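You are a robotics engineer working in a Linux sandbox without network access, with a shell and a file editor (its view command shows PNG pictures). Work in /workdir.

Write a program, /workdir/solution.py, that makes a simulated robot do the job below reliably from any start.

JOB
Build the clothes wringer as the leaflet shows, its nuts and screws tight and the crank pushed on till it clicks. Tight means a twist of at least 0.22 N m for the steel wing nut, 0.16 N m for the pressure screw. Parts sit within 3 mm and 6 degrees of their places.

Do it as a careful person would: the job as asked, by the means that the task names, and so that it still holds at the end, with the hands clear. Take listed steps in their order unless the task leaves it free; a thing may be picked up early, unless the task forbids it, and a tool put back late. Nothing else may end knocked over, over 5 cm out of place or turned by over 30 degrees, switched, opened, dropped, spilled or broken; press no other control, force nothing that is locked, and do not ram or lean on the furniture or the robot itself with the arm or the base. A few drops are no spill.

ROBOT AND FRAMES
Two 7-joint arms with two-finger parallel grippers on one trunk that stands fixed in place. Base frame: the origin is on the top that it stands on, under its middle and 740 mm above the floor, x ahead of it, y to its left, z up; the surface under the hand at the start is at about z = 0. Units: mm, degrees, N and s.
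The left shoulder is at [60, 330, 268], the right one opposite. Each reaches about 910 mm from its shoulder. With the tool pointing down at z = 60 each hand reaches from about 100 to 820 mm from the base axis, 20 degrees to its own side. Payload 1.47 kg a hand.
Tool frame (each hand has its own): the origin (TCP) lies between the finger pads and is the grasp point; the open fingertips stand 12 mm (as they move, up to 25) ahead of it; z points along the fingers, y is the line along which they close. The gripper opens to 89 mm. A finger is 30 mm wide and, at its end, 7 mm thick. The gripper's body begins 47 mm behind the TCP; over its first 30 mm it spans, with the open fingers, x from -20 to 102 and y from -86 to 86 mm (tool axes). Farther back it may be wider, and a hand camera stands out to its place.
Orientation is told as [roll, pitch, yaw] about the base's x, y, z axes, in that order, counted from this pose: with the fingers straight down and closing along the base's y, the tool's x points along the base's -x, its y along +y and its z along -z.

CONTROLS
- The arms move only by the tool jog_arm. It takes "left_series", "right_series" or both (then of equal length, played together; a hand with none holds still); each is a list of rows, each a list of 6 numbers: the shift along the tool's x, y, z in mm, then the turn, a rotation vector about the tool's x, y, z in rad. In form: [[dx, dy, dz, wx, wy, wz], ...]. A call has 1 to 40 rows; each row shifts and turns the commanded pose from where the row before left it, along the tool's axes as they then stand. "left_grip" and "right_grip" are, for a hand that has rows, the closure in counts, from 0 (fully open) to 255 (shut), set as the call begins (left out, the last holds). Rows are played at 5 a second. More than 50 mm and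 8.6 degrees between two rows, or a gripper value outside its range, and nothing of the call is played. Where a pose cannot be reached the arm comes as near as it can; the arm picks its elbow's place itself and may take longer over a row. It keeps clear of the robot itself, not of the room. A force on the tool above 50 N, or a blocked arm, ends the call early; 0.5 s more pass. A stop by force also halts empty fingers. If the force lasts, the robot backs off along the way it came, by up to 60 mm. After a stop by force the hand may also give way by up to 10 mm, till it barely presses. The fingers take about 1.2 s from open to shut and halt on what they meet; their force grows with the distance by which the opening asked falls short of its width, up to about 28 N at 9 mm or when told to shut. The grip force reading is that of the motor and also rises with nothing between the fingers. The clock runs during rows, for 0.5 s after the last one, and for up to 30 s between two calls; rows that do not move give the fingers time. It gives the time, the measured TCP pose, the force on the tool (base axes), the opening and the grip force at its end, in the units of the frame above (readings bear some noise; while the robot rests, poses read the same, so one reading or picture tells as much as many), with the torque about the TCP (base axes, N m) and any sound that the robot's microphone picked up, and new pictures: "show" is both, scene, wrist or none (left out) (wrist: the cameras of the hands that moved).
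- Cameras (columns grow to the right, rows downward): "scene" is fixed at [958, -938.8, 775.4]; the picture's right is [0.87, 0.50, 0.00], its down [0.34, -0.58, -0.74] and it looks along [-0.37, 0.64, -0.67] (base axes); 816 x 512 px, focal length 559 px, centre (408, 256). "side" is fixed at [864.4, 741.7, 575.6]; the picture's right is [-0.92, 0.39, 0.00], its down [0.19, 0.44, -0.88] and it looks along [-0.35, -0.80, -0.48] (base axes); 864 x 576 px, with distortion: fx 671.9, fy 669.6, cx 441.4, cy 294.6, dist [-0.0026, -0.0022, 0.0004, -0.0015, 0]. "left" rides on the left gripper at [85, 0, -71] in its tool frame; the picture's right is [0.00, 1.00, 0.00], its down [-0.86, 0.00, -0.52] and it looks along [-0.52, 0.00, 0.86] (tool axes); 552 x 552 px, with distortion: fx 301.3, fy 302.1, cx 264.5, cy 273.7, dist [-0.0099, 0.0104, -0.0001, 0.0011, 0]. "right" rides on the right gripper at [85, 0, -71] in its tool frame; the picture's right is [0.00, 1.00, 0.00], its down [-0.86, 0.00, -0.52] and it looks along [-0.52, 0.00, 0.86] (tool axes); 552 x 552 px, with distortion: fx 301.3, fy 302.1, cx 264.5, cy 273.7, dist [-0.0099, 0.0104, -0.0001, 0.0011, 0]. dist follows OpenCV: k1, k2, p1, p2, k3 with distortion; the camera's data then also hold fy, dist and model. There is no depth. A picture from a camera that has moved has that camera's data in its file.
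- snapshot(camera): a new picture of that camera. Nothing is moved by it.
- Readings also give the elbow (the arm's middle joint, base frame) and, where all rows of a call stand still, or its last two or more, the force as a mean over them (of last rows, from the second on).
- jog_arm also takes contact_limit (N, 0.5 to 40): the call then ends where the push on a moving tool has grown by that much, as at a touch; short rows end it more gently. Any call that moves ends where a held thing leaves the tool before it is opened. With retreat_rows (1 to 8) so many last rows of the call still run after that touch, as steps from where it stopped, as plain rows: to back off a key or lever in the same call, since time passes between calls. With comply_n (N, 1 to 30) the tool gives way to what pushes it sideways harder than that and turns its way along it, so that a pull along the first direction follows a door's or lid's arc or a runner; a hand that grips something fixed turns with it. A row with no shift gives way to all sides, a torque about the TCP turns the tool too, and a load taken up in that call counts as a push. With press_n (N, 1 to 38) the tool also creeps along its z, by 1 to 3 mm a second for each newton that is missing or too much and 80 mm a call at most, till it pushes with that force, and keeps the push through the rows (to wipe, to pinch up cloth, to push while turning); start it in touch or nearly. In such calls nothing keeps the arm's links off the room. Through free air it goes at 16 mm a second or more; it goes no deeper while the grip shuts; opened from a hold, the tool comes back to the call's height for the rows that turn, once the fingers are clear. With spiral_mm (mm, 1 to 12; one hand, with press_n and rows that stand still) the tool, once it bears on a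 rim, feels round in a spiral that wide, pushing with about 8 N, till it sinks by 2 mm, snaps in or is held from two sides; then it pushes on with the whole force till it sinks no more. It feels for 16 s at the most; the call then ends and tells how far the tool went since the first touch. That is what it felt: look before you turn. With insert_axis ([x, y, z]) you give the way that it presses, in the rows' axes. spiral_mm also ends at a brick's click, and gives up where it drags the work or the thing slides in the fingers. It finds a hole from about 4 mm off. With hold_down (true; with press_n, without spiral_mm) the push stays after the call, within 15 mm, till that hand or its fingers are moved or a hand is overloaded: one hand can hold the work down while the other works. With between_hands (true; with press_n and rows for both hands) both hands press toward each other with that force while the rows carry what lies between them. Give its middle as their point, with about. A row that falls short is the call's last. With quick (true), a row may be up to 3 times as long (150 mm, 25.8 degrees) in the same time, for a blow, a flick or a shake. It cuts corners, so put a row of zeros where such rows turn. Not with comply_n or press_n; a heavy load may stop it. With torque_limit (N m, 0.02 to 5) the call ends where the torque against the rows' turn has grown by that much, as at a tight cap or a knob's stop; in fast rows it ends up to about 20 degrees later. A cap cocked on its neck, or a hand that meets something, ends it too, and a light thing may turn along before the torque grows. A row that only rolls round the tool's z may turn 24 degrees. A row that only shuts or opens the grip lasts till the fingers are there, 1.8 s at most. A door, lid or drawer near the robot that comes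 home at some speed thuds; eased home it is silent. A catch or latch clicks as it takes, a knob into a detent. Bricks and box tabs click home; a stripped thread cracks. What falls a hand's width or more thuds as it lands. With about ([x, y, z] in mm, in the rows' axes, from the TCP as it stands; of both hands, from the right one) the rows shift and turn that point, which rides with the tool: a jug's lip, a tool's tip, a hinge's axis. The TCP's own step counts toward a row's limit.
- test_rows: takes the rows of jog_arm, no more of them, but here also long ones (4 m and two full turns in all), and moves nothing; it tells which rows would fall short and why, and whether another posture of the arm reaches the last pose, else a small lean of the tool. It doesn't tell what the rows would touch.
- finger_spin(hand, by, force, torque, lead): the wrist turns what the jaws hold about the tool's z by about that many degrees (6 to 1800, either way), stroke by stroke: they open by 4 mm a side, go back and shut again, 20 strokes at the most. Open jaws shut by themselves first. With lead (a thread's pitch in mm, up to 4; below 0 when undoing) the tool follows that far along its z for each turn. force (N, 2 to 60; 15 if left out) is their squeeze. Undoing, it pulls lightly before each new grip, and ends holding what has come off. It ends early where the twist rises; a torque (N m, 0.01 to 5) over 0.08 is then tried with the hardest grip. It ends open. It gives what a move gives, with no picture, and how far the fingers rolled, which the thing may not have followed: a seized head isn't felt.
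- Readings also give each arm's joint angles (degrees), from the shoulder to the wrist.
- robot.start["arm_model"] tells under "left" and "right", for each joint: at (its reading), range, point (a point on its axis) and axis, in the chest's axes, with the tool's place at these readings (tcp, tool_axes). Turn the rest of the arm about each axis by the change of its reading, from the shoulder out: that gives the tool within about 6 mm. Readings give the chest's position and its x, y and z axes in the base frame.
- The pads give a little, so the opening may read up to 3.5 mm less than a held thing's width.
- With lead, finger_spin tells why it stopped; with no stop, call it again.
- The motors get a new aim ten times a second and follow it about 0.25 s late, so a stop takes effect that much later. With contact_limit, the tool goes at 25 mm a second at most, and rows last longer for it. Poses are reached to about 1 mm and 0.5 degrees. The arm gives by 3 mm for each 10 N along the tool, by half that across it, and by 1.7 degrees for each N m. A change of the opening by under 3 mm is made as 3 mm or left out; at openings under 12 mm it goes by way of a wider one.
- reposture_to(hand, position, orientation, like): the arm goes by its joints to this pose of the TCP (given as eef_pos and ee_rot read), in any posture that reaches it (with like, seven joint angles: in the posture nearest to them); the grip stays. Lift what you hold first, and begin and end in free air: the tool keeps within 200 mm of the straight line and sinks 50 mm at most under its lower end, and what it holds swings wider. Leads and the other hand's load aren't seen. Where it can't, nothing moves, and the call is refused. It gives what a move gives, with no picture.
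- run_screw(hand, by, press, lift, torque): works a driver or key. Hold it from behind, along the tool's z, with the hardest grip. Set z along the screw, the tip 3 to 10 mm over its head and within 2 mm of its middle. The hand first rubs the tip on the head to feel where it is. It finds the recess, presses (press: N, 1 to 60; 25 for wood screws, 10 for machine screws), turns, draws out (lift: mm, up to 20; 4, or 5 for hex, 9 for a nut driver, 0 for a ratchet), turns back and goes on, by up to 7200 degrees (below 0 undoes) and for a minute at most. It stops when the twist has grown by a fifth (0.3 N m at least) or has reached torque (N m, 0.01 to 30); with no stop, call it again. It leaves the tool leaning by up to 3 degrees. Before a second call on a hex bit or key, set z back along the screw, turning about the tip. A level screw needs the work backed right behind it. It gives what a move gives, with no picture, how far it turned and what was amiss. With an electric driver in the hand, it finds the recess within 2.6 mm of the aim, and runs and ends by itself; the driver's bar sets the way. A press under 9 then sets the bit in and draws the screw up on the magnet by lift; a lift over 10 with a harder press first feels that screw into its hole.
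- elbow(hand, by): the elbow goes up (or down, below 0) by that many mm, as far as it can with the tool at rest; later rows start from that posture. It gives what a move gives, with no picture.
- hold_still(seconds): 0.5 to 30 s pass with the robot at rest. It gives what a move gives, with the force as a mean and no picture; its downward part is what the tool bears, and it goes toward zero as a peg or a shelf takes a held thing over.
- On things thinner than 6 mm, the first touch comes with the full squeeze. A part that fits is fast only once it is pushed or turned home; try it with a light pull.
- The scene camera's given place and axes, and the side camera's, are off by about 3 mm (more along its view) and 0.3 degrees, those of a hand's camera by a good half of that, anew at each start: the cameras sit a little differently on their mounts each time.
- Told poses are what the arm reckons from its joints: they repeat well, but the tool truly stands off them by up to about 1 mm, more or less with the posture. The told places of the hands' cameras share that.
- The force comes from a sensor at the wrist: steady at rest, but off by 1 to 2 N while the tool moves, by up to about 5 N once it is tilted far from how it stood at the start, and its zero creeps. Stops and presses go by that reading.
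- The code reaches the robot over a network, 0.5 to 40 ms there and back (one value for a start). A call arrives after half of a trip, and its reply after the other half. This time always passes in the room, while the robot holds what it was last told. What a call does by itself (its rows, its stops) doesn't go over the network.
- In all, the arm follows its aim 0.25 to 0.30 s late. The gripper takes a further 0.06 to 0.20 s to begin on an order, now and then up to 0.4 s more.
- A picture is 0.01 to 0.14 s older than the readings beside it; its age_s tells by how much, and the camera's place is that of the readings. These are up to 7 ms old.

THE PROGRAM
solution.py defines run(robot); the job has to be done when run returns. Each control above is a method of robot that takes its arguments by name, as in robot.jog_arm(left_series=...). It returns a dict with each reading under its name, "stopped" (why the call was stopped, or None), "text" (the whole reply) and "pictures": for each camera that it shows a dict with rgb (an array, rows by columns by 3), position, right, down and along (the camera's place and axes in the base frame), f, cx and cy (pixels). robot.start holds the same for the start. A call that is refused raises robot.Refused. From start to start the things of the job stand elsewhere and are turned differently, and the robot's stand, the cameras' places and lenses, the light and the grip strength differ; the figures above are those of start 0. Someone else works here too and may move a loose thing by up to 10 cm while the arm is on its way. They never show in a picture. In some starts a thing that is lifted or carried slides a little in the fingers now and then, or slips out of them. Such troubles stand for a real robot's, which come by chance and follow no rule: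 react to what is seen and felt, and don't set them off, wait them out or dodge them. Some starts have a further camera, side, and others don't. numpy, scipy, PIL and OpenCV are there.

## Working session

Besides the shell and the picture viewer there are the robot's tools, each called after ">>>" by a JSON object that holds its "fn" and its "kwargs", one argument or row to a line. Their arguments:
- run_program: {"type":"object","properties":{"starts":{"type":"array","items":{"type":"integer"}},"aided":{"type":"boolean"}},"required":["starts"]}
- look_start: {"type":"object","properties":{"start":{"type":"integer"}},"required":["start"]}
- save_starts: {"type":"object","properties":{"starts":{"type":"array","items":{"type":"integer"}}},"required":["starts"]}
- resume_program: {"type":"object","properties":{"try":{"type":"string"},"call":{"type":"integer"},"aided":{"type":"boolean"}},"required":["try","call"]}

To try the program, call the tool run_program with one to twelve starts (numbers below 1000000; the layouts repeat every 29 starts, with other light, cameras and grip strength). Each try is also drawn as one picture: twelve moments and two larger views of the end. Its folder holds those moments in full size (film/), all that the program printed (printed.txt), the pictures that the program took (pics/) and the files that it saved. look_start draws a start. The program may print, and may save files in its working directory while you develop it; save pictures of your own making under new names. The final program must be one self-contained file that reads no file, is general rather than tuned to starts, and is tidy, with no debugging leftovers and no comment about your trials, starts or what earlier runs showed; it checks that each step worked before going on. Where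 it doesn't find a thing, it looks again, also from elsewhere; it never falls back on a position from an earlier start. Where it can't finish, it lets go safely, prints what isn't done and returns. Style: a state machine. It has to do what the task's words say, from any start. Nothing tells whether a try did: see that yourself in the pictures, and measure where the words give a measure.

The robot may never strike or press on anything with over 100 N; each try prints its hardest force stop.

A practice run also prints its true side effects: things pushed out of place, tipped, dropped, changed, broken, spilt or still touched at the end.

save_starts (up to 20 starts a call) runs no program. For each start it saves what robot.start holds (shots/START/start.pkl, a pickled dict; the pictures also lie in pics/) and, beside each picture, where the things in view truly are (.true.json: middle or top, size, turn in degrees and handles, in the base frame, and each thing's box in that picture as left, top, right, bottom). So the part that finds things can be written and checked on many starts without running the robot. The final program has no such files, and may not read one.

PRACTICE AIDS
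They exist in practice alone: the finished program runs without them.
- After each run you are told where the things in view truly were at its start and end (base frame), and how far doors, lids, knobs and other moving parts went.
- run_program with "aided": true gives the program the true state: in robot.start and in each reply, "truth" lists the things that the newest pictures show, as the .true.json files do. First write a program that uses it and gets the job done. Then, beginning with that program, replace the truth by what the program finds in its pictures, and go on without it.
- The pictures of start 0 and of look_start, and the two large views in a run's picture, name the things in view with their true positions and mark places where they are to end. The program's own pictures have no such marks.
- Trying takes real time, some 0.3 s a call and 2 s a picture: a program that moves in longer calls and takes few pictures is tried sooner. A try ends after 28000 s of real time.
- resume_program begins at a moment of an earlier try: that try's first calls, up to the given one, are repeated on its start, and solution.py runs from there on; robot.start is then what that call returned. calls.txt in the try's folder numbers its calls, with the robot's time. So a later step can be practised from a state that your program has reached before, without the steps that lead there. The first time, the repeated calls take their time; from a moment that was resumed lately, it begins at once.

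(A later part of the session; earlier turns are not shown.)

```bash
cd /workdir/dev; cat p20_shape.py p30_parts.py
```

```text
# ---------------------------------------------------------------- solid models

class Prism:
    """A convex outline, drawn in the two axes that follow `axis`, pulled out along it."""

    def __init__(self, outline, axis, low, high, paint=None):
        outline = np.asarray(outline, float)
        side = np.roll(outline, -1, 0) - outline
        if np.sum(outline[:, 0] * side[:, 1] - outline[:, 1] * side[:, 0]) < 0:
            outline = outline[::-1]
            side = np.roll(outline, -1, 0) - outline
        self.along, self.across = np.eye(3)[axis], np.eye(3)[[(axis + 1) % 3, (axis + 2) % 3]]
        self.low, self.high, self.paint = min(low, high), max(low, high), paint
        self.ring = outline @ self.across
        self.walls = unit(np.c_[side[:, 1], -side[:, 0]]) @ self.across
        self.normals = np.vstack([self.walls, -self.along, self.along])
        self.offsets = np.r_[np.sum(self.walls * self.ring, 1), -self.low, self.high]
        self.corners = np.vstack([self.ring + self.along * self.low, self.ring + self.along * self.high])

    def edges(self, spacing):
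        """Rows of a point, the piece of edge that it stands for and the normals of the faces that meet there."""
        count = len(self.ring)
        for i in range(count):
            j = (i + 1) % count
            yield self.line(i, i + count, self.walls[i - 1], self.walls[i], spacing)
            yield self.line(i, j, self.walls[i], -self.along, spacing)
            yield self.line(i + count, j + count, self.walls[i], self.along, spacing)

    def line(self, i, j, first, second, spacing):
        a, b = self.corners[i], self.corners[j]
        length = np.linalg.norm(b - a)
        count = max(1, int(round(length / min(spacing, max(length / 5, 1.5)))))
        points = a + np.outer((np.arange(count) + 0.5) / count, b - a)
        return np.hstack([points, np.tile(np.r_[(b - a) / count, first, second], (count, 1))])

    def outline(self, eye, spacing):
        return np.zeros((0, 12))

    def inner(self):
        """Points well inside, more of them in a larger solid."""
        middle, size = self.corners.mean(0), np.sort(np.ptp(self.corners, axis=0))
        count = int(np.clip(size[1] * size[2] / 120, 2, 40))
        mix = np.random.default_rng(0).dirichlet(np.full(len(self.corners), 1.5 / len(self.corners)), count)
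        return middle + 0.7 * (mix @ self.corners - middle)


class Cylinder(Prism):
    def __init__(self, centre, radius, axis, low, high, paint=None, rims=(True, True)):
        angles = np.arange(16) * np.pi / 8
        super().__init__(np.asarray(centre) + radius * np.c_[np.cos(angles), np.sin(angles)], axis, low, high, paint)
        self.centre, self.radius, self.rims = np.asarray(centre, float) @ self.across, radius, rims

    def edges(self, spacing):
        for height, sign, shown in zip((self.low, self.high), (-1, 1), self.rims):
            if shown:
                yield circle(self.centre + self.along * height, self.radius, self.along * sign, self.across)

    def outline(self, eye, spacing):
        """The two lines along which the round wall turns away from the eye."""
        toward = eye - self.centre - self.along * (eye @ self.along)
        sine = min(self.radius / max(np.linalg.norm(toward), 1e-6), 0.999)
        toward = unit(toward)
        length = self.high - self.low
        count = max(2, int(round(length / min(spacing, max(length / 5, 1.5)))))
        heights = self.low + (np.arange(count) + 0.5) / count * length
        rows = []
        for sign in (-1, 1):
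            out = toward * sine + sign * np.cross(self.along, toward) * np.sqrt(1 - sine ** 2)
            points = self.centre + out * self.radius + np.outer(heights, self.along)
            rows.append(np.hstack([points, np.tile(np.r_[self.along * length / count, out, toward], (count, 1))]))
        return np.vstack(rows)


def circle(centre, radius, normal, across, hole=False):
    count = int(np.clip(radius * 3, 12, 24))
    angles = (np.arange(count) + 0.5) * 2 * np.pi / count
    out = np.c_[np.cos(angles), np.sin(angles)] @ across
    face = np.tile(normal, (count, 1))
    pieces = np.cross(face, out) * 2 * np.pi * radius / count
    return np.hstack([centre + radius * out, pieces, face if hole else out, face])


def box(xs, ys, zs, paint=None):
    return Prism([(xs[0], ys[0]), (xs[1], ys[0]), (xs[1], ys[1]), (xs[0], ys[1])], 2, zs[0], zs[1], paint)


def hole(x, y, z, radius, facing=1):
    return circle(np.array([x, y, z], float), radius, Z * facing, np.eye(3)[:2], hole=True)


class Shape:
    """A union of convex solids, with points along its true edges, which may be rounded."""

    def __init__(self, solids, marks=(), spacing=8.0, rounding=0.0):
        self.solids, self.spacing, self.rounding = solids, spacing, rounding
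        self.normals = np.vstack([s.normals for s in self.solids])
        self.offsets = np.concatenate([s.offsets for s in self.solids])
        self.starts = np.cumsum([0] + [len(s.offsets) for s in self.solids[:-1]])
        self.corners = np.vstack([s.corners for s in self.solids])
        self.low, self.high = self.corners.min(0), self.corners.max(0)
        rows = np.vstack([edge for s in solids for edge in s.edges(spacing)])
        self.skin = np.vstack([self.corners, rows[:, :3]] + [s.outline(eye, spacing)[:, :3] for s in solids
                                                            for eye in 1e4 * np.eye(3)])
        filled = sum(self.contains(rows[:, :3] + 0.4 * (a * rows[:, 6:9] + b * rows[:, 9:]), 0.0).astype(int)
                     for a, b in ((1, 1), (1, -1), (-1, 1)))
        concave = filled == 2
        rows[concave, 6:] = np.tile(rows[concave, 6:9], 2)
        self.rows = np.vstack([rows[filled % 2 == 0], *marks])
        painted = [(s.paint, point) for s in solids if s.paint for point in s.inner()]
        self.paints = np.array([paint for paint, _ in painted])
        self.inner = np.array([point for _, point in painted]).reshape(-1, 3)

    def depth(self, points):
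        """How far each point lies outside the shape, by the nearest face plane; negative inside."""
        return np.maximum.reduceat(points @ self.normals.T - self.offsets, self.starts, axis=1).min(1)

    def contains(self, points, margin):
        return self.depth(points) < margin

    def blocks(self, eye, points, margin=-0.25):
        """Whether the shape, grown by the margin, stands between the eye and each point."""
        rate = (points - eye) @ self.normals.T
        room = self.offsets + margin - self.normals @ eye
        cross = room / np.where(np.abs(rate) < 1e-9, 1e-9, rate)
        enter = np.maximum.reduceat(np.where(rate <= -1e-9, cross, 0.0), self.starts, axis=1)
        leave = np.minimum.reduceat(np.where(rate > -1e-9, cross, 1.0), self.starts, axis=1)
        return (enter < np.minimum(leave, 1.0)).any(1)

    def seen(self, eye):
        """Points and tangents of the edges that face an eye given in the shape's own axes."""
        rows = np.vstack([self.rows] + [s.outline(eye, self.spacing) for s in self.solids])
        points, tangents, first, second = np.split(rows, 4, axis=1)
        sight, middle = unit(eye - points), first + second
        facing = np.c_[np.sum(sight * first, 1), np.sum(sight * second, 1)]
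        grazed = unit(np.cross(tangents, sight))
        grazed *= np.sign(np.sum(grazed * middle, 1, keepdims=True))
        inset = np.where(facing.min(1, keepdims=True) > 0.2, unit(middle), grazed)
        inset -= middle / (1 + np.sum(first * second, 1, keepdims=True))
        inset[(np.arange(len(rows)) >= len(self.rows)) | np.all(first == second, 1)] = 0
        shown = facing.max(1) > 0.08
        shown[shown] = ~self.blocks(eye, points[shown])
        return (points + self.rounding * inset)[shown], tangents[shown]
# ---------------------------------------------------------------- the kit

POST = 118.0
SIDES = (1, -1)
TRAY_FLOOR = 4.0


def frame_shape():
    solids = [box((-140, 140), (-75, 75), (0, 12), 'green')]
    for end in SIDES:
        thick = (end * POST - 12, end * POST + 12)
        solids += [box((-90, 90), (end * 27, end * 31), (12, 16), 'green'),
                   box(thick, (-13, 13), (12, 56), 'green'),
                   Cylinder((end * POST, -end * 20), 3, 2, 184, 208)]
        for side in SIDES:
            wing = [(side * 27, 72), (side * 68, 72), (side * 68, 65), (side * 27, 25)]
            solids += [box(thick, (side * 13, side * 27), (12, 184), 'green'),
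                       Prism(wing, 0, end * POST - 6, end * POST + 6, 'green'),
                       Cylinder((end * POST, side * 53), 2.5, 2, 72, 82)]
    return Shape(solids, rounding=1.8)


def pan_shape():
    walls = [box((-104, 104), (side * 23.1, side * 24.6), (-10, 10), 'grey') for side in SIDES]
    walls += [box((side * 102.5, side * 104), (-23.1, 23.1), (-10, 10), 'grey') for side in SIDES]
    return Shape(walls + [box((-102.5, 102.5), (-23.1, 23.1), (-10, -8.5), 'grey')], rounding=0.5)


def bearing_shape():
    solids = [box((-12.8, 12.8), (-6, 6), (-10, -0.7), 'brass')]
    for side in SIDES:
        solids.append(box((-12.8, 12.8), (side * 6, side * 12.2), (-10, 10), 'brass'))
        for end in SIDES:
            solids.append(box((end * 12.8, end * 16.5), (side * 6, side * 19), (-6.5, 10), 'brass'))
        solids.append(box((side * 12.8, side * 16.5), (-6, 6), (-6.5, -0.7), 'brass'))
    return Shape(solids, spacing=3, rounding=1.3)


def saddle_shape():
    flanges = [box((end * 12.8, end * 16.5), (-19, 19), (-10, 0.3), 'brown') for end in SIDES]
    return Shape([box((-12.8, 12.8), (-12.4, 12.4), (-14, 0.3), 'brown'), Cylinder((0, 0), 4, 2, 0.3, 13, 'brown')]
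                 + flanges, spacing=3, rounding=0.8)


def roller_shape(cranked):
    solids = [Cylinder((0, 0), 20, 0, -100, 100, 'white')]
    for end in SIDES:
        if cranked:
            solids += [Cylinder((0, 0), 14, 0, end * 100, end * 104.5, 'brass'),
                       Cylinder((0, 0), 12.2, 0, end * 107, end * 129, 'brass')]
        solids.append(Cylinder((0, 0), 5, 0, end * 100, 163 if cranked and end > 0 else end * 136))
    return Shape(solids, rounding=2.5)


def plank_shape(half_width, half_height, holes):
    marks = [hole(x, y, side * half_height, radius, side) for x, y, radius in holes for side in SIDES]
    return Shape([box((-130, 130), (-half_width, half_width), (-half_height, half_height), 'wood')], marks)


def bar_shape():
    tongues = [box((end * 105, end * 130), (-12.4, 12.4), (-6, 6), 'green') for end in SIDES]
    return Shape([box((-105, 105), (-16, 16), (-6, 6), 'green')] + tongues)


def nut_shape():
    wings = [Prism([(3, side * 8), (12, side * 18), (19, side * 18), (19, side * 13), (8, side * 5)], 1, -1.75, 1.75)
             for side in SIDES]
    return Shape([Cylinder((0, 0), 8, 2, 0, 8)] + wings, [hole(0, 0, 8, 3)], spacing=2)


def screw_shape():
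    return Shape([box((-18, 18), (-3.7, 3.7), (32, 50), 'red'), Cylinder((0, 0), 8, 2, 24.5, 32, 'red'),
                  Cylinder((0, 0), 4, 2, 0, 24.5)], spacing=3, rounding=1.0)


def crank_shape():
    return Shape([Cylinder((0, 0), 10.6, 0, -18.6, 6.3, 'green'), box((-5, 5), (10, 75.3), (-5, 5), 'green'),
                  Cylinder((70.3, 0), 11, 0, 5.5, 66, 'orange')], spacing=4)


def tray_shape(x, y, ribs=()):
    walls = [box((-x, x), (side * (y - 4.5), side * y), (0, 15.5)) for side in SIDES]
    walls += [box((side * (x - 4.5), side * x), (-y, y), (0, 15.5)) for side in SIDES]
    return Shape(walls + [box((-x, x), (-y, y), (0, TRAY_FLOOR)), *ribs])


FRAME = frame_shape()
LARGE_TRAY = tray_shape(165, 140, [box((end * 80, end * 88), (87, 129), (0, 14)) for end in SIDES])
SMALL_TRAY = tray_shape(62, 144.5)
SHAPES = {
    'frame': FRAME,
    'pan': pan_shape(),
    'bearing': bearing_shape(),
    'plain roller': roller_shape(False),
    'crank roller': roller_shape(True),
    'saddle': saddle_shape(),
    'spring': Shape([Cylinder((0, 0), 8.4, 2, 0, 24)], [hole(0, 0, 23, 5.9), hole(0, 0, 1, 5.9, -1)], 3, 1.5),
    'bar': bar_shape(),
    'beam': plank_shape(27, 8, [(end * POST, -end * 20, 3.5) for end in SIDES] + [(end * 58, 0, 4.2) for end in SIDES]),
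    'nut': nut_shape(),
    'screw': screw_shape(),
    'board': plank_shape(22, 6, [(end * POST, 0, 3.6) for end in SIDES]),
    'crank': crank_shape(),
}


# ---------------------------------------------------------------- the hand

CAMERA = pose((85, 0, -71), np.array([[0, 1, 0], [-0.8557, 0, -0.5175], [-0.5175, 0, 0.8557]]).T)


def fingertip(opening):
    """How far the fingertips stand ahead of the tool's origin."""
    return float(np.sqrt(55 ** 2 - (opening / 2 - 9) ** 2) - 30.04)


def closure(opening):
    return int(round(np.interp(opening, (0, 3.2, 7.6, 16, 26, 36.8, 46.8, 58, 68, 78.8, 88.8),
                               (255, 245, 230, 210, 180, 150, 120, 90, 60, 30, 0))))


@functools.lru_cache(maxsize=None)
def hand_shape(opening, whole=True):
    """The gripper at an opening in whole mm; if not whole, only as much as its own camera sees."""
    tip, pad = fingertip(opening), opening / 2
    knuckle = np.interp(opening, (0, 33, 44, 89), (53, 67, 70.5, 87))
    solids = [box((-28, 28), (-48, 48), (-85, -45)) if whole else box((-24, 24), (-90, 90), (-85, -49.5))]
    for side in SIDES:
        link = [(side * pad, tip - 40), (side * (pad + 22), tip - 40), (side * (pad + 30), tip - 55), (0, -50)]
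        solids += [box((-15.5, 15.5), (side * pad, side * (pad + 7)), (tip - 11, tip)),
                   box((-15.5, 15.5), (side * pad, side * (pad + 14)), (tip - 40, tip - 11)),
                   Prism(link[:3] + [(side * min(pad + 4, 20), -47)], 0, -15, 15),
                   box((-8, 8), (side * 30, side * knuckle), (tip - 78, tip - 58))]
    if whole:
        solids += [box((-37, 37), (-48, 48), (-120, -85)), Cylinder((0, 0), 46, 2, -285, -120),
                   box((-57, -31), (-16, 16), (-118, -80)), box((75, 112), (-13, 13), (-96, -62)),
                   box((28, 75), (-13, 13), (-110, -80))]
    return Shape(solids)
```

```bash
cd /workdir/dev; cat p40_vision.py
```

```text
# ---------------------------------------------------------------- pictures

# Each paint as ranges of log(red / green), log(green / blue) and brightness.
PAINTS = {
    'green': ((-0.8, -0.22), (0.05, 0.42), (20, 200)),
    'wood': ((-0.02, 0.22), (0.1, 0.48), (120, 300)),
    'white': ((-0.06, 0.12), (-0.06, 0.24), (90, 300)),
    'grey': ((-0.2, 0.06), (-0.2, 0.12), (40, 300)),
    'brass': ((-0.02, 0.24), (0.04, 1.5), (60, 300)),
    'brown': ((0.26, 0.55), (0.22, 0.75), (55, 235)),
    'orange': ((0.33, 0.7), (0.2, 0.65), (90, 300)),
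    'red': ((0.45, 2.0), (-0.15, 0.2), (70, 300)),
    'blue': ((-0.9, -0.12), (-0.95, -0.22), (25, 300)),
}


def sample(image, pixels):
    spots = np.asarray(pixels, np.float32).reshape(-1, pixels.shape[-2], 2)
    values = cv2.remap(image, spots[..., 0], spots[..., 1], cv2.INTER_LINEAR)
    return values.reshape(pixels.shape[:-1] + image.shape[2:])


def edge_field(tone, blur, faint):
    """Edge directions as doubled angles, of length near 1 wherever the contrast is clear."""
    smooth = cv2.GaussianBlur(tone, (0, 0), blur)
    gx, gy = (cv2.Sobel(smooth, cv2.CV_32F, *order, scale=blur / 8) for order in ((1, 0), (0, 1)))
    terms = np.dstack([np.sum(gx * gx - gy * gy, 2), np.sum(2 * gx * gy, 2), np.sum(gx * gx + gy * gy, 2)])
    terms = cv2.GaussianBlur(terms, (0, 0), 0.7 * blur)
    around = cv2.GaussianBlur(terms[..., 2], (0, 0), 1.5 * blur)
    field = terms[..., :2] / (0.6 * terms[..., 2] + 0.4 * around + faint ** 2)[..., None]
    return 1.3 * field - 0.8 * cv2.GaussianBlur(field, (0, 0), 3 * blur)


def balance(tangents):
    """Weights that keep a few short edges from being outvoted by many parallel ones."""
    weights = np.sum((unit(tangents) @ unit(tangents).T) ** 8, 1) ** -0.6
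    return weights / weights.sum()


class View:
    """A hand camera's picture, freed of distortion, and where it was taken."""

    def __init__(self, picture, opening, mount, shift):
        left, _, right = np.linalg.svd(np.array([picture['right'], picture['down'], picture['along']]).T)
        self.told = shift @ pose(picture['position'], left @ right)
        self.pose, self.tool = self.told @ mount, self.told @ inverse(CAMERA)
        self.focal, self.centre = picture['f'], np.array([picture['cx'], picture['cy']]) - 0.5
        lens, ideal = (np.array([[self.focal, 0, self.centre[0]], [0, fy, self.centre[1]], [0, 0, 1]])
                       for fy in (picture.get('fy', self.focal), self.focal))
        self.size = np.array(picture['rgb'].shape[1::-1])
        maps = cv2.initUndistortRectifyMap(lens, np.asarray(picture.get('dist', np.zeros(5)), float), None, ideal,
                                           tuple(map(int, self.size)), cv2.CV_32FC1)
        self.rgb = cv2.remap(np.asarray(picture['rgb'], np.float32), *maps, cv2.INTER_LINEAR,
                             borderMode=cv2.BORDER_REPLICATE)
        self.tone = np.sqrt(self.rgb * 255)
        self.smooth = cv2.GaussianBlur(self.tone, (0, 0), 0.7)
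        self.hand = hand_shape(int(np.clip(round(opening), 0, 89)), whole=False)
        self.cache = {}

    def field(self, blur):
        if blur not in self.cache:
            self.cache[blur] = edge_field(self.tone, blur, 3.0)
        return self.cache[blur]

    def paint(self, name):
        """For each pixel, from 0 to 1, how well it agrees with a paint."""
        if name not in self.cache:
            smooth = cv2.GaussianBlur(self.rgb, (0, 0), 1.0) + 2
            red, green, blue = np.log(smooth).transpose(2, 0, 1)
            measures = zip((red - green, green - blue, smooth.max(2)), PAINTS[name], (0.08, 0.1, 25))
            self.cache[name] = np.prod([np.clip(1 + np.minimum(value - low, high - value) / soft, 0, 1)
                                        for value, (low, high), soft in measures], 0).astype(np.float32)
        return self.cache[name]

    def pixels(self, local):
        return self.focal * local[..., :2] / np.maximum(local[..., 2:], 1.0) + self.centre

    def project(self, points):
        return self.pixels(apply(inverse(self.pose), points))

    def shows(self, points, others=()):
        """Which points lie in the picture with neither the hand nor the other things before them."""
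        pixels = self.project(points)
        shown = (apply(inverse(self.pose), points)[:, 2] > 25) & np.all((pixels > 5) & (pixels < self.size - 6), 1)
        for (shape, where), margin in zip([(self.hand, self.tool), *others], itertools.chain([2.0], itertools.repeat(0.3))):
            if shown.any():
                into = inverse(where)
                shown[shown] = ~shape.blocks(apply(into, self.pose[:3, 3]), apply(into, points[shown]), margin)
        return shown

    def edges(self, shape, where, others=()):
        """The shape's visible edge points and tangents, in its own axes."""
        eye = apply(inverse(where), self.pose[:3, 3])
        points, tangents = shape.seen(eye)
        shown = self.shows(apply(where, points), others)
        shown &= np.abs(np.sum(unit(points - eye) * unit(tangents), 1)) < 0.97
        return points[shown], tangents[shown]

    def agreement(self, points, tangents, poses, blur):
        """For each pose of a thing, how well the picture's edges run along its edges, at best 1."""
        local = inverse(self.pose) @ poses
        turned = local[:, :3, :3].transpose(0, 2, 1)
        spots, ways = points @ turned + local[:, None, :3, 3], tangents @ turned
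        dx, dy = np.moveaxis(ways[..., :2] - spots[..., :2] / spots[..., 2:] * ways[..., 2:], -1, 0)
        field = sample(self.field(blur), self.pixels(spots))
        along = (field[..., 0] * (dy * dy - dx * dx) - 2 * field[..., 1] * dx * dy) / (dx * dx + dy * dy + 1e-9)
        return along @ balance(tangents)

    def colour(self, shape, where, others=()):
        """How well the picture shows the thing's paints where it would be."""
        points = apply(where, shape.inner)
        shown = self.shows(points, others)
        if not shown.any():
            return 0.5
        pixels, paints = self.project(points[shown]), shape.paints[shown]
        return float(np.concatenate([sample(self.paint(paint), pixels[paints == paint]) for paint in set(paints)]).mean())

    def constraints(self, shape, where, reach, others=()):
        """Rows that tie small moves of the thing and of the camera to the edges found within reach (px)."""
        points, tangents = self.edges(shape, where, others)
        if len(points) < 6:
            return np.zeros((0, 12)), np.zeros(0)
        local = inverse(self.pose) @ where
        spots, ways = apply(local, points), tangents @ local[:3, :3].T
        slope = spots[:, :2] / spots[:, 2:]
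        along = unit(ways[:, :2] - slope * ways[:, 2:])
        across = np.c_[-along[:, 1], along[:, 0]]
        steps = np.arange(-reach - 1, reach + 1.01, 0.5)
        line = self.pixels(spots)[:, None] + steps[:, None] * across[:, None]
        profile = sum(sample(self.smooth, line + shift * along[:, None]) for shift in (-1, 0, 1)) / 3
        contrast = np.linalg.norm(profile[:, 2:] - profile[:, :-2], axis=2)
        before, here, after = contrast[:, :-2], contrast[:, 1:-1], contrast[:, 2:]
        peaks = np.where((here >= before) & (here > after), here * np.exp(-0.8 * (steps[2:-2] / reach) ** 2), 0)
        best = np.arange(len(points)), peaks.argmax(1)
        bend = np.minimum(before[best] - 2 * here[best] + after[best], -1e-6)
        offset = steps[2:-2][best[1]] + np.clip(0.25 * (before[best] - after[best]) / bend, -0.5, 0.5)
        weight = np.clip((np.where(peaks[best] > 0, here[best], 0) - 3) / 10, 0, 1)
        weight *= np.clip(1 - (offset / (reach + 0.5)) ** 2, 0, 1) ** 2 / (1 + (offset / max(0.5, reach / 3)) ** 2)
        weight = np.sqrt(weight * min(1.0, 60 / len(points))) / 0.5
        pull = self.focal / spots[:, 2:] * np.c_[across, -np.sum(across * slope, 1)]
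        own = pull @ local[:3, :3]
        return np.c_[own, np.cross(points, own), -pull, -np.cross(spots, pull)] * weight[:, None], offset * weight


def spread(x, y, z, roll, pitch, yaw):
    """How uncertain a pose is along and about its own axes, from mm and degrees."""
    return np.r_[x, y, z, np.radians([roll, pitch, yaw])]


def twists(steps):
    poses = np.tile(np.eye(4), (len(steps), 1, 1))
    poses[:, :3, 3], poses[:, :3, :3] = steps[:, :3], Rotation.from_rotvec(steps[:, 3:]).as_matrix()
    return poses


def align(view, shape, where, doubt, others=()):
    """Searches the poses about a guess for the one whose edges agree best with the picture."""
    points, tangents = view.edges(shape, where, others)
    if len(points) < 8:
        return where
    every = len(points) // 120 + 1
    points, tangents, random = points[::every], tangents[::every], np.random.default_rng(0)
    parents = np.zeros((1, 6))
    for blur, scale, count in ((2.5, 1.0, 700), (2.5, 0.4, 300), (1.0, 0.2, 300), (1.0, 0.08, 200)):
        steps = np.vstack([parents, parents[random.integers(len(parents), size=count)]
                           + random.normal(size=(count, 6)) * scale])
        scores = view.agreement(points, tangents, where @ twists(steps * doubt), blur) - 0.006 * np.sum(steps ** 2, 1)
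        parents = steps[np.argsort(-scores)[:12]]
    return where @ twist(parents[0] * doubt)


def refine(views, shape, where, prior, doubt, others=(), reaches=(2.5, 2.0, 1.5, 1.5)):
    """Fits a pose to the edges in the pictures, drawn toward a prior of the given doubt."""
    for reach in reaches:
        normal, right = np.diag(doubt ** -2.0), -untwist(inverse(prior) @ where) / doubt ** 2
        for view in views:
            rows, offsets = view.constraints(shape, where, reach, others)
            normal, right = normal + rows[:, :6].T @ rows[:, :6], right + rows[:, :6].T @ offsets
        where = where @ twist(np.linalg.solve(normal, right))
    return where


def likeness(view, shape, where, others=()):
    """From 0 to 1, how much the picture shows this thing at this pose; None if it is mostly out of sight."""
    points, tangents = view.edges(shape, where, others)
    if len(points) < np.clip(0.2 * len(shape.seen(apply(inverse(where), view.pose[:3, 3]))[0]), 8, 40):
        return None
    edges = float(view.agreement(points, tangents, where[None], 1.0)[0])
    return edges * (0.5 + 0.5 * view.colour(shape, where, others)) if len(shape.inner) else edges


def track(view, shape, guess, doubt, others=()):
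    """The pose near a guess at which the picture shows the thing, and its likeness there."""
    where = refine([view], shape, align(view, shape, guess, doubt, others), guess, doubt, others)
    return where, likeness(view, shape, where, others) or 0.0


def calibrate(views, frame, others=()):
    """Fits a camera's seat on its hand together with the frame's pose, from pictures taken all round."""
    mount, level = np.zeros(6), frame
    doubt = np.r_[spread(20, 20, 0.7, 0.15, 0.15, 5), spread(1.5, 1.5, 2.2, 0.2, 0.2, 0.2)]
    for reach in (5, 4, 3, 2.5, 2, 1.5, 1.5):
        normal, right = np.diag(doubt ** -2.0), -np.r_[untwist(inverse(level) @ frame), mount] / doubt ** 2
        for view in views:
            view.pose = view.told @ twist(mount)
            rows, offsets = view.constraints(FRAME, frame, reach, others)
            normal, right = normal + rows.T @ rows, right + rows.T @ offsets
        step = np.linalg.solve(normal, right)
        frame, mount = frame @ twist(step[:6]), mount + step[6:]
    for view in views:
        view.pose = view.told @ twist(mount)
    return twist(mount), frame


def sweep(view, shape, lying, centre, half_span, period, count):
    """Slides and turns the thing's outline over a top view of the table; gives the poses that agree best."""
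    points, tangents = shape.seen(apply(inverse(lying), (0, 0, 1e4)))
    points, tangents = apply(lying, points), tangents @ lying[:3, :3].T
    lengths = np.linalg.norm(tangents[:, :2], axis=1)
    nearness = np.exp(-((points[:, 2, None] - points[:, 2]) / 6) ** 2)
    height = points[np.argmax(nearness @ lengths), 2]
    level = (lengths > 0.3) & (np.abs(points[:, 2] - height) < 12)
    weights = balance(tangents[level, :2]) * np.sqrt(lengths[level])
    points, tangents = points[level, :2] @ (1, 1j), unit(tangents[level, :2]) @ (1, 1j)
    inner = apply(lying, shape.inner)[:, :2] @ (1, 1j)
    radius = np.abs(points).max()
    cell = float(np.clip(radius / 16, 1.0, 2.5))
    size = cv2.getOptimalDFTSize(int(2 * (half_span + radius) / cell))
    axis = (np.arange(size) - size // 2) * cell
    ground = np.dstack([*np.meshgrid(centre[0] + axis, centre[1] + axis), np.full((size, size), height)])
    pixels = view.project(ground)
    inside = cv2.erode(np.all((pixels > 2) & (pixels < view.size - 3), 2).astype(np.uint8), np.ones((7, 7)))
    field = edge_field(sample(view.smooth, pixels), 1.0, 4.0) * inside[..., None]
    layers = [(fft.fft2(field[..., 0] + 1j * field[..., 1]), points, -tangents ** 2 * weights / weights.sum(), 2)]
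    for paint in set(shape.paints):
        mine = inner[shape.paints == paint]
        layers.append((fft.fft2(sample(view.paint(paint), pixels) - 1), mine, np.full(len(mine), 0.5 / len(inner)), 0))
    yaws = np.linspace(0, period, max(1, int(np.radians(period) * radius / (2.5 * cell))), endpoint=False)
    scores = np.empty((len(yaws), size, size), np.float32)
    for index, turn in enumerate(np.exp(1j * np.radians(yaws))):
        total = 0
        for spectrum, spots, weights, power in layers:
            stamp, cells = np.zeros((size, size), np.complex64), np.round(spots * turn / cell)
            np.add.at(stamp, (cells.imag.astype(int), cells.real.astype(int)), weights * turn ** power)
            total = total + spectrum * np.conj(fft.fft2(stamp))
        scores[index] = fft.ifft2(total).real
    scores[:, np.abs(axis) > half_span] = scores[:, :, np.abs(axis) > half_span] = -1
    found, near = [], int(np.ceil(max(5.0, 0.15 * radius) / cell))
    for _ in range(count):
        index, row, column = np.unravel_index(scores.argmax(), scores.shape)
        found.append((float(scores[index, row, column]), flat(*ground[row, column, :2], 0, yaws[index]) @ lying))
        scores[np.abs(wrap(yaws - yaws[index], period)) < 25,
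               max(row - near, 0):row + near + 1, max(column - near, 0):column + near + 1] = -1
    return found
```

```bash
cd /workdir/runs; grep -vE 'CONTACT|^    fit' 012_start0/log.txt | cut -c1-200 | awk 'NR>0' | sed -n '1,60p' | grep -vE '^\s+t[0-9]'; echo ...; grep -vE 'CONTACT|^    fit' 012_start0/log.txt | cut -c1-170 | awk '/saddle/{f=1} f' | head -150
```

```text
[0 t=0 r=0] wake: drip pan 
[4 t=9 r=28] find_frame: drip pan 
[6 t=10 r=33] survey: drip pan 
   elbow {'hand': 'left', 'by': 21.23117137981376} -> [214.0, 247.0, 509.1]
[27 t=65 r=222] choose: drip pan 
[27 t=65 r=223] approach: drip pan ('right', array([-22.  ,   0.  ,  25.58]), np.float64(1.0), 64.0, 0.0, True, 0)
    TRUTH pan in frame [212.3 -86.8  13.6] yaw -178.0 tilt 0 minus mine [ 1.2 -1.7  0.7] frame err [-0.5 -0.4] 93.8
[31 t=75 r=255] take: drip pan 
[34 t=80 r=278] carry: drip pan (50.0, array([-0.6 ,  0.3 , -1.3 , -0.04, -0.07,  0.  ]))
[42 t=93 r=325] insert: drip pan 
     STOP t106 h -0.1/-0.3 off [ 0.4 -0.9  0.3] want [0. 0. 0.] F [-0.2 -0.5  0.4] T [ 0.07 -0.02 -0.02] 
[46 t=107 r=379] let_go: drip pan 
[48 t=110 r=388] check: drip pan 
    TRUTH pan in frame [ 0.6  0.5 21.7] yaw -87.0 tilt 0 minus mine [-0.5  0.6 -0.3] frame err [-0.5 -0.4] 93.8
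[49 t=110 r=390] choose: right bearing 
[49 t=110 r=392] approach: right bearing ('right', array([  0.  , -15.  ,  25.45]), np.float64(0.6), 47.0, 51.0, True, 0)
    TRUTH bearing in frame [-348.5  -79.5   14.2] yaw 90.0 tilt 0 minus mine [-1.2 -0.3 -0. ] frame err [-0.5 -0.4] 93.8
[53 t=119 r=419] take: right bearing 
[56 t=124 r=437] carry: right bearing (33.2, array([-0.3 ,  0.4 , -1.2 , -0.05, -0.06,  0.  ]))
   #57 jog_arm stopped in row 4 (right hand): the held thing left the tool; the commanded pose is now the measured one []
Setback: the right arm did not arrive: stopped in row 4 (right hand): the held thing left the tool; the commanded pose is now the measured one
[57 t=126 r=443] recover: right bearing 
[59 t=129 r=451] search: right bearing 
[61 t=131 r=458] choose: right bearing 
[61 t=131 r=461] approach: right bearing ('right', array([  0.  , -15.  ,  25.45]), np.float64(0.6), 47.0, 51.0, True, 0)
    TRUTH bearing in frame [-348.1  -89.5   14.2] yaw 90.0 tilt 0 minus mine [-1.1 -0.4 -0.2] frame err [-0.5 -0.4] 93.8
[65 t=137 r=483] take: right bearing 
[68 t=142 r=502] carry: right bearing (32.8, array([-0.5 , -0.1 , -1.4 ,  0.02, -0.1 , -0.01]))
[75 t=152 r=541] insert: right bearing 
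[77 t=159 r=568] let_go: right bearing 
[79 t=162 r=577] check: right bearing 
    TRUTH bearing in frame [-119.5    1.5   65.8] yaw 94.0 tilt 0 minus mine [-1.4 -1.6 -0.2] frame err [-0.5 -0.4] 93.8
[80 t=162 r=579] choose: left bearing 
[80 t=162 r=580] approach: left bearing ('right', array([ 0.  , 15.  , 25.45]), np.float64(0.0), 47.0, 51.0, True, 0)
    TRUTH bearing in frame [-353.5 -154.3   14.3] yaw 90.0 tilt 0 minus mine [-1.3 -0.6  0.4] frame err [-0.5 -0.4] 93.8
[84 t=168 r=601] take: left bearing 
[87 t=173 r=618] carry: left bearing (32.8, array([-0.5 ,  0.1 , -1.2 , -0.02, -0.06, -0.01]))
[94 t=184 r=656] insert: left bearing 
[96 t=191 r=684] let_go: left bearing 
[98 t=194 r=693] check: left bearing 
    TRUTH bearing in frame [116.9  -0.2  65.6] yaw 94.0 tilt 0 minus mine [ 0.3 -1.1 -0.4] frame err [-0.5 -0.4] 93.8
[103 t=204 r=726] choose: plain roller 
[103 t=204 r=726] approach: plain roller ('right', array([-22.  ,   0.  ,  14.85]), np.float64(0.0), 46.0, 0.0, True, 0)
    TRUTH plain roller in frame [-207.1  -48.8   24. ] yaw 90.0 tilt 90 minus mine [-2.  -0.6 -1.1] frame err [-0.5 -0.4] 93.8
...
[151 t=293 r=1054] choose: right saddle 
[151 t=293 r=1054] approach: right saddle ('right', array([ 0.  , 15.  , 16.45]), np.float64(0.0), 47.0, 12.0, True, 0)
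    TRUTH saddle in frame [-341.7  -22.8   18.1] yaw -130.0 tilt 0 minus mine [-1.2 -0.1 -1.4] frame err [-0.5 -0.4] 93.8
[155 t=300 r=1083] take: right saddle 
[158 t=305 r=1104] carry: right saddle (32.8, array([-0.2 ,  0.  , -0.7 ,  0.  , -0.02,  0.  ]))
          t312 h 65.7/66.1 off [0.3 1.1 0. ] want [0. 0. 0.] F [-0.  -0.1  0. ] T [0.01 0.03 0.01] 
          t313 h 64.9/64.9 off [-0.3 -0.2  0. ] want [0. 0. 0.] F [ 0.3  0.1 -0.2] T [0.   0.07 0.01] 
          t315 h 63.7/63.7 off [-0.2  0.1  0. ] want [0. 0. 0.] F [ 0.2  0.1 -0.3] T [-0.01  0.03  0.01] 
[165 t=315 r=1142] insert: right saddle 
          t318 h 53.2/53.7 off [ 0.  -0.1  0. ] want [0. 0. 0.] F [-0.3 -0.2 -0.1] T [ 0.04 -0.03 -0.  ] 
          t320 h 11.4/12.0 off [-0.2  0.2  0. ] want [0. 0. 0.] F [ 0.   0.2 -0.2] T [-0.02  0.02  0.  ] 
[167 t=320 r=1168] let_go: right saddle 
[169 t=324 r=1178] check: right saddle 
    TRUTH saddle in frame [-118.5    0.6  135.8] yaw -86.0 tilt 3 minus mine [-0.5 -0.5 -0.5] frame err [-0.5 -0.4] 93.8
[172 t=328 r=1193] choose: left saddle 
[172 t=328 r=1194] approach: left saddle ('right', array([  0.  , -15.  ,  16.45]), np.float64(0.0), 47.0, 3.0, True, 0)
    TRUTH saddle in frame [-332.6   97.9   17.9] yaw 114.0 tilt 0 minus mine [-1.5 -0.6 -0.8] frame err [-0.5 -0.4] 93.8
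[176 t=333 r=1212] take: left saddle 
[179 t=338 r=1230] carry: left saddle (32.8, array([-0.3 ,  0.1 , -0.7 , -0.02, -0.03,  0.  ]))
          t348 h 66.6/66.1 off [ 0.7 -1.8  0. ] want [0. 0. 0.] F [ 0.3 -0.1 -0. ] T [-0.01  0.05 -0.  ] 
          t349 h 65.4/64.9 off [-0.  -0.7  0. ] want [0. 0. 0.] F [ 0.2  0.2 -0.2] T [-0.03  0.02 -0.  ] 
          t350 h 64.3/63.7 off [-0.3  0.4  0. ] want [0. 0. 0.] F [ 0.  -0.1 -0.3] T [0.01 0.01 0.  ] 
[186 t=350 r=1279] insert: left saddle 
     STOP t353 h 58.3/58.3 off [-0.  -0.6  0. ] want [0. 0. 0.] F [ 0.2 -0.6  0.6] T [-0.01  0.03  0.01] 
          t354 h 58.2/57.1 off [-0.1 -0.7  0. ] want [0. 0. 0.] F [ 0.7 -1.3  2.3] T [0.02 0.04 0.  ] 
[188 t=354 r=1296] try_beside: left saddle 
          t355 h 62.8/62.7 off [ 0.3 -0.4  0. ] want [0. 0. 0.] F [ 0.2 -0.3 -0.2] T [0.03 0.03 0.  ] 
          t357 h 62.9/62.6 off [ 0.3 -0.3  0. ] want [ 0.9 -0.1  0. ] F [ 0.1 -0.2 -0.2] T [0.02 0.02 0.  ] 
          t358 h 61.7/61.4 off [1.3 0.2 0. ] want [ 0.9 -0.1  0. ] F [ 0.2 -0.2 -0.1] T [0.04 0.01 0.  ] 
          t359 h 60.7/60.2 off [1.  0.4 0. ] want [ 0.9 -0.1  0. ] F [-0.1 -0.5 -0. ] T [ 0.07 -0.01  0.  ] 
[193 t=359 r=1318] insert: left saddle 
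          t361 h 55.2/54.2 off [ 0.6 -0.9  0. ] want [ 0.9 -0.1  0. ] F [-0.6 -1.1  2.7] T [0.   0.06 0.  ] 
[194 t=361 r=1327] try_beside: left saddle 
          t363 h 59.7/59.7 off [ 0.8 -0.5  0. ] want [ 0.9 -0.1  0. ] F [ 0.5 -0.5 -0. ] T [0.06 0.09 0.  ] 
          t364 h 59.3/59.6 off [-0.4 -1.9  0. ] want [-0.3 -1.5 -0. ] F [ 0.4 -0.3 -0.2] T [0.03 0.05 0.  ] 
          t365 h 58.6/58.4 off [-0.6 -1.6  0. ] want [-0.3 -1.5  0. ] F [0.4 0.  0.6] T [0.07 0.07 0.01] 
          t366 h 57.6/57.2 off [ 0.4 -1.3  0. ] want [-0.3 -1.5  0. ] F [-0.  -0.3  0. ] T [ 0.05 -0.    0.  ] 
[198 t=366 r=1342] insert: left saddle 
          t368 h 55.0/54.2 off [-0.1 -1.6  0. ] want [-0.3 -1.5  0. ] F [ 0.5 -0.3  2.2] T [ 0.03 -0.06  0.  ] 
[199 t=368 r=1347] try_beside: left saddle 
          t369 h 59.4/59.5 off [-0.2 -1.6  0. ] want [-0.3 -1.5  0. ] F [-0.2 -0.  -0.2] T [ 0.01 -0.05 -0.01] 
          t370 h 59.4/59.4 off [ 0.1 -0.3  0. ] want [0.9 0.2 0. ] F [-0.4 -0.1 -0.2] T [ 0.02 -0.07  0.  ] 
          t372 h 59.0/58.2 off [ 1.  -0.3  0. ] want [0.9 0.2 0. ] F [-0.4 -1.1  1.5] T [ 0.05 -0.02  0.  ] 
          t373 h 59.0/57.0 off [ 1.  -0.3  0. ] want [0.9 0.1 0. ] F [ 0.4 -5.2  5.2] T [ 0.02 -0.04 -0.02] 
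[203 t=373 r=1363] insert: left saddle 
     STOP t374 h 58.7/56.3 off [ 1.1 -0.7  0. ] want [ 0.9 -0.6  0. ] F [ 0.  -0.8  0.5] T [-0.05 -0.04 -0.  ] 
          t375 h 59.7/57.5 off [ 1.  -0.3  0. ] want [ 0.9 -0.6  0. ] F [-0.2  0.2 -0. ] T [-0.04 -0.04 -0.01] 
     STOP t376 h 58.2/57.5 off [ 1.1 -0.8  0. ] want [ 0.9 -0.6  0. ] F [ 0.1 -0.4  0.3] T [-0.03  0.01 -0.  ] 
          t378 h 58.3/57.0 off [ 1.1 -0.6  0. ] want [ 0.9 -0.6  0. ] F [ 0.1 -0.3  0.2] T [0.   0.03 0.  ] 
     STOP t379 h 58.0/57.0 off [ 1.1 -0.9  0. ] want [ 0.9 -0.6  0. ] F [ 0.2 -0.7  0.4] T [0.01 0.03 0.  ] 
          t380 h 58.2/56.8 off [ 1.  -0.6  0. ] want [ 0.9 -0.6  0. ] F [ 0.2 -0.4  0.3] T [0.02 0.03 0.  ] 
     STOP t381 h 57.7/56.8 off [ 0.9 -1.1  0. ] want [ 0.9 -0.6  0. ] F [ 0.  -0.9 -0. ] T [0.   0.01 0.01] 
          t382 h 57.8/56.5 off [ 0.9 -1.   0. ] want [ 0.9 -0.6  0. ] F [ 0.1 -1.4 -0.3] T [-0.03  0.    0.01] 
     STOP t384 h 58.4/56.5 off [ 0.9 -0.5  0. ] want [ 0.9 -0.7  0. ] F [ 0.3 -0.4  0.3] T [0.   0.04 0.  ] 
          t385 h 59.5/57.2 off [ 0.6 -0.3  0. ] want [ 0.9 -0.7  0. ] F [ 0.4 -0.1 -0. ] T [0.   0.06 0.  ] 
     STOP t386 h 58.4/57.2 off [ 0.7 -0.7  0. ] want [ 0.9 -0.7  0. ] F [ 0.4 -0.8  0.1] T [0.04 0.05 0.  ] 
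          t387 h 58.5/57.2 off [ 0.6 -0.6  0. ] want [ 0.9 -0.7  0. ] F [ 0.3 -0.6 -0. ] T [0.05 0.05 0.  ] 
          t389 h 55.7/54.2 off [ 0.9 -1.4  0. ] want [ 0.9 -0.7  0. ] F [-0.1 -0.3 -0.2] T [ 0.04 -0.02  0.  ] 
          t392 h 7.0/4.7 off [ 0.7 -1.   0. ] want [ 0.9 -0.7  0. ] F [-2.4 -2.8  1.8] T [ 0.01  0.09 -0.02] 
          t393 h 4.9/3.0 off [ 0.8 -0.9  0. ] want [ 0.6 -1.   0. ] F [-1.2 -1.   0.7] T [ 0.03 -0.    0.03] 
[218 t=393 r=1442] let_go: left saddle 
[220 t=396 r=1452] check: left saddle 
    TRUTH saddle in frame [118.   -0.2 137.6] yaw -86.0 tilt 4 minus mine [ 0.2 -0.   1.3] frame err [-0.5 -0.4] 93.8
[225 t=403 r=1473] choose: right spring 
[225 t=403 r=1480] approach: right spring ('right', array([ 0.  ,  0.  , 42.46]), 0.0, 31.5, 32.0, True, 0)
    TRUTH spring in frame [  -3.9 -142.6   15.9] yaw 88.0 tilt 0 minus mine [ 0.1  0.5 12.2] frame err [-0.5 -0.4] 93.8
[229 t=416 r=1512] take: right spring 
[232 t=421 r=1530] carry: right spring (17.6, array([-0.3 ,  0.2 , -0.8 , -0.04, -0.03, -0.01]))
          t428 h 51.5/52.1 off [ 0.3 -0.1  0. ] want [0. 0. 0.] F [-0.5 -0.1 -0. ] T [ 0.04 -0.03 -0.01] 
          t429 h 50.4/50.9 off [0.2 0.  0. ] want [0. 0. 0.] F [-0.4 -0.1 -0.1] T [ 0.02 -0.03  0.  ] 
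          t430 h 49.4/49.7 off [ 0.2 -0.2  0. ] want [0. 0. 0.] F [-0.3 -0.3 -0.2] T [ 0.05 -0.02 -0.01] 
[239 t=430 r=1564] insert: right spring 
          t432 h 43.7/43.7 off [-0.5  0.6  0. ] want [0. 0. 0.] F [-0.1 -0.2  0. ] T [ 0.04 -0.    0.  ] 
     STOP t433 h 40.8/40.6 off [-0.3  0.   0. ] want [0. 0. 0.] F [ 0.1 -0.3  0.2] T [0.05 0.02 0.  ] 
          t435 h 41.1/39.6 off [-0.  -0.3  0. ] want [0. 0. 0.] F [-1.4  0.7  2.7] T [ 0.1  0.1 -0. ] 
[242 t=435 r=1584] try_beside: right spring 
          t436 h 46.0/45.6 off [ 0.1 -0.7  0. ] want [0. 0. 0.] F [ 0.1 -0.3  0.1] T [ 0.05  0.03 -0.01] 
          t437 h 45.7/45.5 off [-0.3  0.2  0. ] want [-0.9  0.5  0. ] F [-0.  -0.3 -0. ] T [ 0.07  0.01 -0.01] 
          t438 h 44.8/44.3 off [-1.4 -0.2  0. ] want [-0.9  0.5  0. ] F [ 0.1 -0.1  0.2] T [ 0.01  0.02 -0.  ] 
          t440 h 43.8/43.1 off [-0.9  1.1  0. ] want [-0.9  0.5  0. ] F [ 0.  -0.5  0.4] T [ 0.09  0.02 -0.01] 
[247 t=440 r=1605] insert: right spring 
          t441 h 32.8/32.0 off [-2.2  0.5  0. ] want [-0.9  0.5  0. ] F [-2.5 -0.6  1. ] T [ 0.    0.07 -0.01] 
[248 t=441 r=1612] let_go: right spring 
[250 t=444 r=1621] check: right spring 
    TRUTH spring in frame [-119.4    1.7  149.8] yaw 94.0 tilt 0 minus mine [-1.5 -1.5 13.5] frame err [-0.5 -0.4] 93.8
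[251 t=444 r=1622] choose: left spring 
[251 t=444 r=1626] approach: left spring ('right', array([ 0.  ,  0.  , 42.46]), 0.0, 31.5, 32.0, True, 0)
    TRUTH spring in frame [  -9.9 -202.3   16. ] yaw 88.0 tilt 0 minus mine [ 0.4 -0.4 12.7] frame err [-0.5 -0.4] 93.8
[255 t=452 r=1645] take: left spring 
[258 t=458 r=1661] carry: left spring (17.6, array([-0.7 ,  0.5 , -1.  , -0.08, -0.11,  0.  ]))
          t465 h 53.1/52.1 off [0.1 0.1 0. ] want [0. 0. 0.] F [-0.1  0.1 -0.1] T [-0.01  0.   -0.  ] 
          t466 h 51.9/50.9 off [-0.1 -0.1  0. ] want [0. 0. 0.] F [-0.2  0.3 -0.1] T [-0.05 -0.03  0.01] 
          t467 h 50.9/49.7 off [0.1 0.  0. ] want [0. 0. 0.] F [ 0.1  0.4 -0.1] T [-0.06  0.    0.01] 
[265 t=467 r=1693] insert: left spring 
          t469 h 45.3/43.7 off [ 0.1 -0.2  0. ] want [0. 0. 0.] F [-0.1  0.4  0.3] T [-0.06 -0.02  0.01] 
          t471 h 32.9/32.0 off [-0.2  0.2  0. ] want [0. 0. 0.] F [-0.7  0.9  0.1] T [-0.11  0.01  0.01] 
[267 t=471 r=1708] let_go: left spring 
[269 t=474 r=1717] check: left spring 
    TRUTH spring in frame [120.1   1.7 151.6] yaw 80.0 tilt 6 minus mine [-1.8  2.  15.3] frame err [-0.5 -0.4] 93.8
[272 t=478 r=1731] choose: pressure bar 
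[272 t=478 r=1731] approach: pressure bar ('right', array([-20.  ,   0.  ,  18.51]), np.float64(0.0), 46.0, 0.0, True, 0)
    TRUTH bar in frame [281.3 -88.4  19.5] yaw -178.0 tilt 0 minus mine [ 0.8 -0.3  0.6] frame err [-0.5 -0.4] 93.8
[276 t=484 r=1751] take: pressure bar 
[279 t=489 r=1775] carry: pressure bar (32.0, array([-0.8 , -0.1 , -4.8 ,  0.02, -0.02,  0.  ]))
          t498 h 28.2/28.1 off [-0.3 -0.5  0.2] want [0. 0. 0.] F [-0.1 -0.2 -0.4] T [ 0.02 -0.04  0.  ] 
          t499 h 27.4/26.9 off [-0.4 -0.6  0.2] want [0. 0. 0.] F [-0.3 -0.2 -0.4] T [ 0.02 -0.03  0.  ] 
          t501 h 26.0/25.7 off [0.2 0.3 0.2] want [0. 0. 0.] F [-0.3 -0.3 -0.2] T [ 0.06 -0.04  0.  ] 
[287 t=501 r=1827] insert: pressure bar 
          t503 h 20.0/19.7 off [0.1 0.1 0.2] want [0. 0. 0.] F [-0.3 -0.5 -0.3] T [ 0.08 -0.03 -0.  ] 
          t505 h 4.6/4.2 off [-0.4 -0.1  0.2] want [0. 0. 0.] F [-0.7 -0.2  0.1] T [ 0.04 -0.05 -0.02] 
     STOP t506 h 3.9/4.2 off [-0.5 -0.3 -0.1] want [0. 0. 0.] F [-0.4 -0.8 -0.4] T [ 0.04  0.01 -0.05] 
          t507 h 2.6/2.7 off [-0.3  0.1 -0.5] want [0. 0. 0.] F [-2.8 -0.6  0.4] T [-0.01 -0.08 -0.06] 
     STOP t508 h 2.0/1.7 off [-0.3 -0.1 -0.3] want [-0.3  0.   0. ] F [-0.9 -0.2  0.5] T [ 0.01  0.05 -0.05] 
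          t510 h 2.0/0.8 off [-0.3  0.2 -0.5] want [-0.3  0.   0. ] F [-2.5 -0.8  0.4] T [ 0.03  0.08 -0.06] 
     STOP t510 h 2.0/0.8 off [-0.5 -0.2 -0.3] want [-0.6 -0.  -0. ] F [-0.6  0.3  1. ] T [ 0.02  0.09 -0.02] 
          t512 h 2.1/0.8 off [-0.7 -0.1  0.4] want [-0.6 -0.  -0. ] F [-0.1 -0.3  1. ] T [-0.    0.11 -0.16] 
     STOP t513 h 1.9/0.8 off [-0.9 -0.1  0.2] want [-0.6 -0.  -0.4] F [ 0.  -0.   1.7] T [ 0.08  0.16 -0.02] 
          t514 h 2.1/0.7 off [-1.  -0.2 -0.5] want [-0.6 -0.  -0.4] F [-0.2 -0.2  1.7] T [0.05 0.18 0.09] 
     STOP t516 h 1.9/0.7 off [-0.7 -0.1 -0.5] want [-0.6 -0.  -0.2] F [-0.1 -0.5  2. ] T [0.02 0.16 0.04] 
          t517 h 2.0/0.7 off [-0.6 -0.1 -0.7] want [-0.6 -0.  -0.2] F [-1.6 -1.4  1.2] T [-0.02  0.14  0.05] 
     STOP t518 h 1.9/0.7 off [-0.6 -0.1 -0.7] want [-0.7 -0.1 -0.2] F [-0.2 -0.5  1.6] T [ 0.02 -0.06 -0.01] 
          t519 h 2.0/0.7 off [-0.7  0.2  0.1] want [-0.7 -0.1 -0.2] F [ 0.1 -0.2  1.5] T [ 0.04  0.13 -0.07] 
     STOP t520 h 1.9/0.7 off [-0.7 -0.1  0.4] want [-0.7 -0.1 -0.3] F [0.1 0.1 1.5] T [ 0.08  0.14 -0.03] 
          t522 h 2.0/0.7 off [-0.9 -0.4 -0.5] want [-0.7 -0.1 -0.3] F [-0.  -0.4  0.7] T [0.08 0.13 0.05] 
     STOP t523 h 1.8/0.7 off [-0.9 -0.4 -0.5] want [-0.7 -0.1 -0.3] F [ 0.2 -0.8  1.5] T [0.11 0.12 0.03] 
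          t524 h 1.9/0.6 off [-0.6 -0.  -0.7] want [-0.7 -0.1 -0.3] F [-1.  -1.   1.3] T [ 0.08  0.13 -0.  ] 
     STOP t525 h 1.9/0.6 off [-0.6 -0.3 -0.5] want [-0.8 -0.2 -0.3] F [-0.4 -0.5  1.5] T [ 0.11  0.12 -0.  ] 
          t526 h 2.2/0.7 off [-0.7 -0.1  0.4] want [-0.8 -0.2 -0.3] F [0.  0.1 2.1] T [ 0.11  0.17 -0.05] 
[307 t=526 r=2030] let_go: pressure bar 
[309 t=529 r=2043] check: pressure bar 
    TRUTH bar in frame [ -0.2   0.8 168.7] yaw -86.0 tilt 1 minus mine [-0.7 -0.3  2.4] frame err [-0.5 -0.4] 93.8
[310 t=529 r=2044] choose: top beam 
[310 t=529 r=2044] approach: top beam ('left', array([-23.81,   0.  ,  19.29]), np.float64(0.8), 68.0, 0.0, True, 0)
    TRUTH beam in frame [350.3 -91.   21.5] yaw -178.0 tilt 0 minus mine [ 0.1 -1.3 -1.1] frame err [-0.5 -0.4] 93.8
[317 t=542 r=2081] take: top beam 
[320 t=547 r=2105] carry: top beam (54.0, array([-0.5 ,  0.1 , -1.7 , -0.01, -0.02,  0.  ]))
          t556 h 29.6/28.4 off [-0.  -1.5 -0.5] want [0. 0. 0.] F [-0.   0.1  0.1] T [-0.04  0.09 -0.01] 
          t558 h 28.1/27.2 off [-0.2 -0.3  0.5] want [0. 0. 0.] F [0.1 0.2 0.1] T [-0.07  0.07 -0.02] 
          t559 h 27.2/26.0 off [ 0.4 -0.3 -0.5] want [0. 0. 0.] F [0.  0.2 0.3] T [-0.02  0.08 -0.02] 
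[328 t=559 r=2165] insert: top beam 
Traceback (most recent call last):
  File "solution.py", line 1913, in _run
    job.run()
    ~~~~~~~^^
  File "solution.py", line 1363, in run
    state = state()
  File "solution.py", line 1883, in g
    out = f(s)
  File "solution.py", line 1578, in insert
    bears = way.descend(release or (0 if step.aslant else -5))
```

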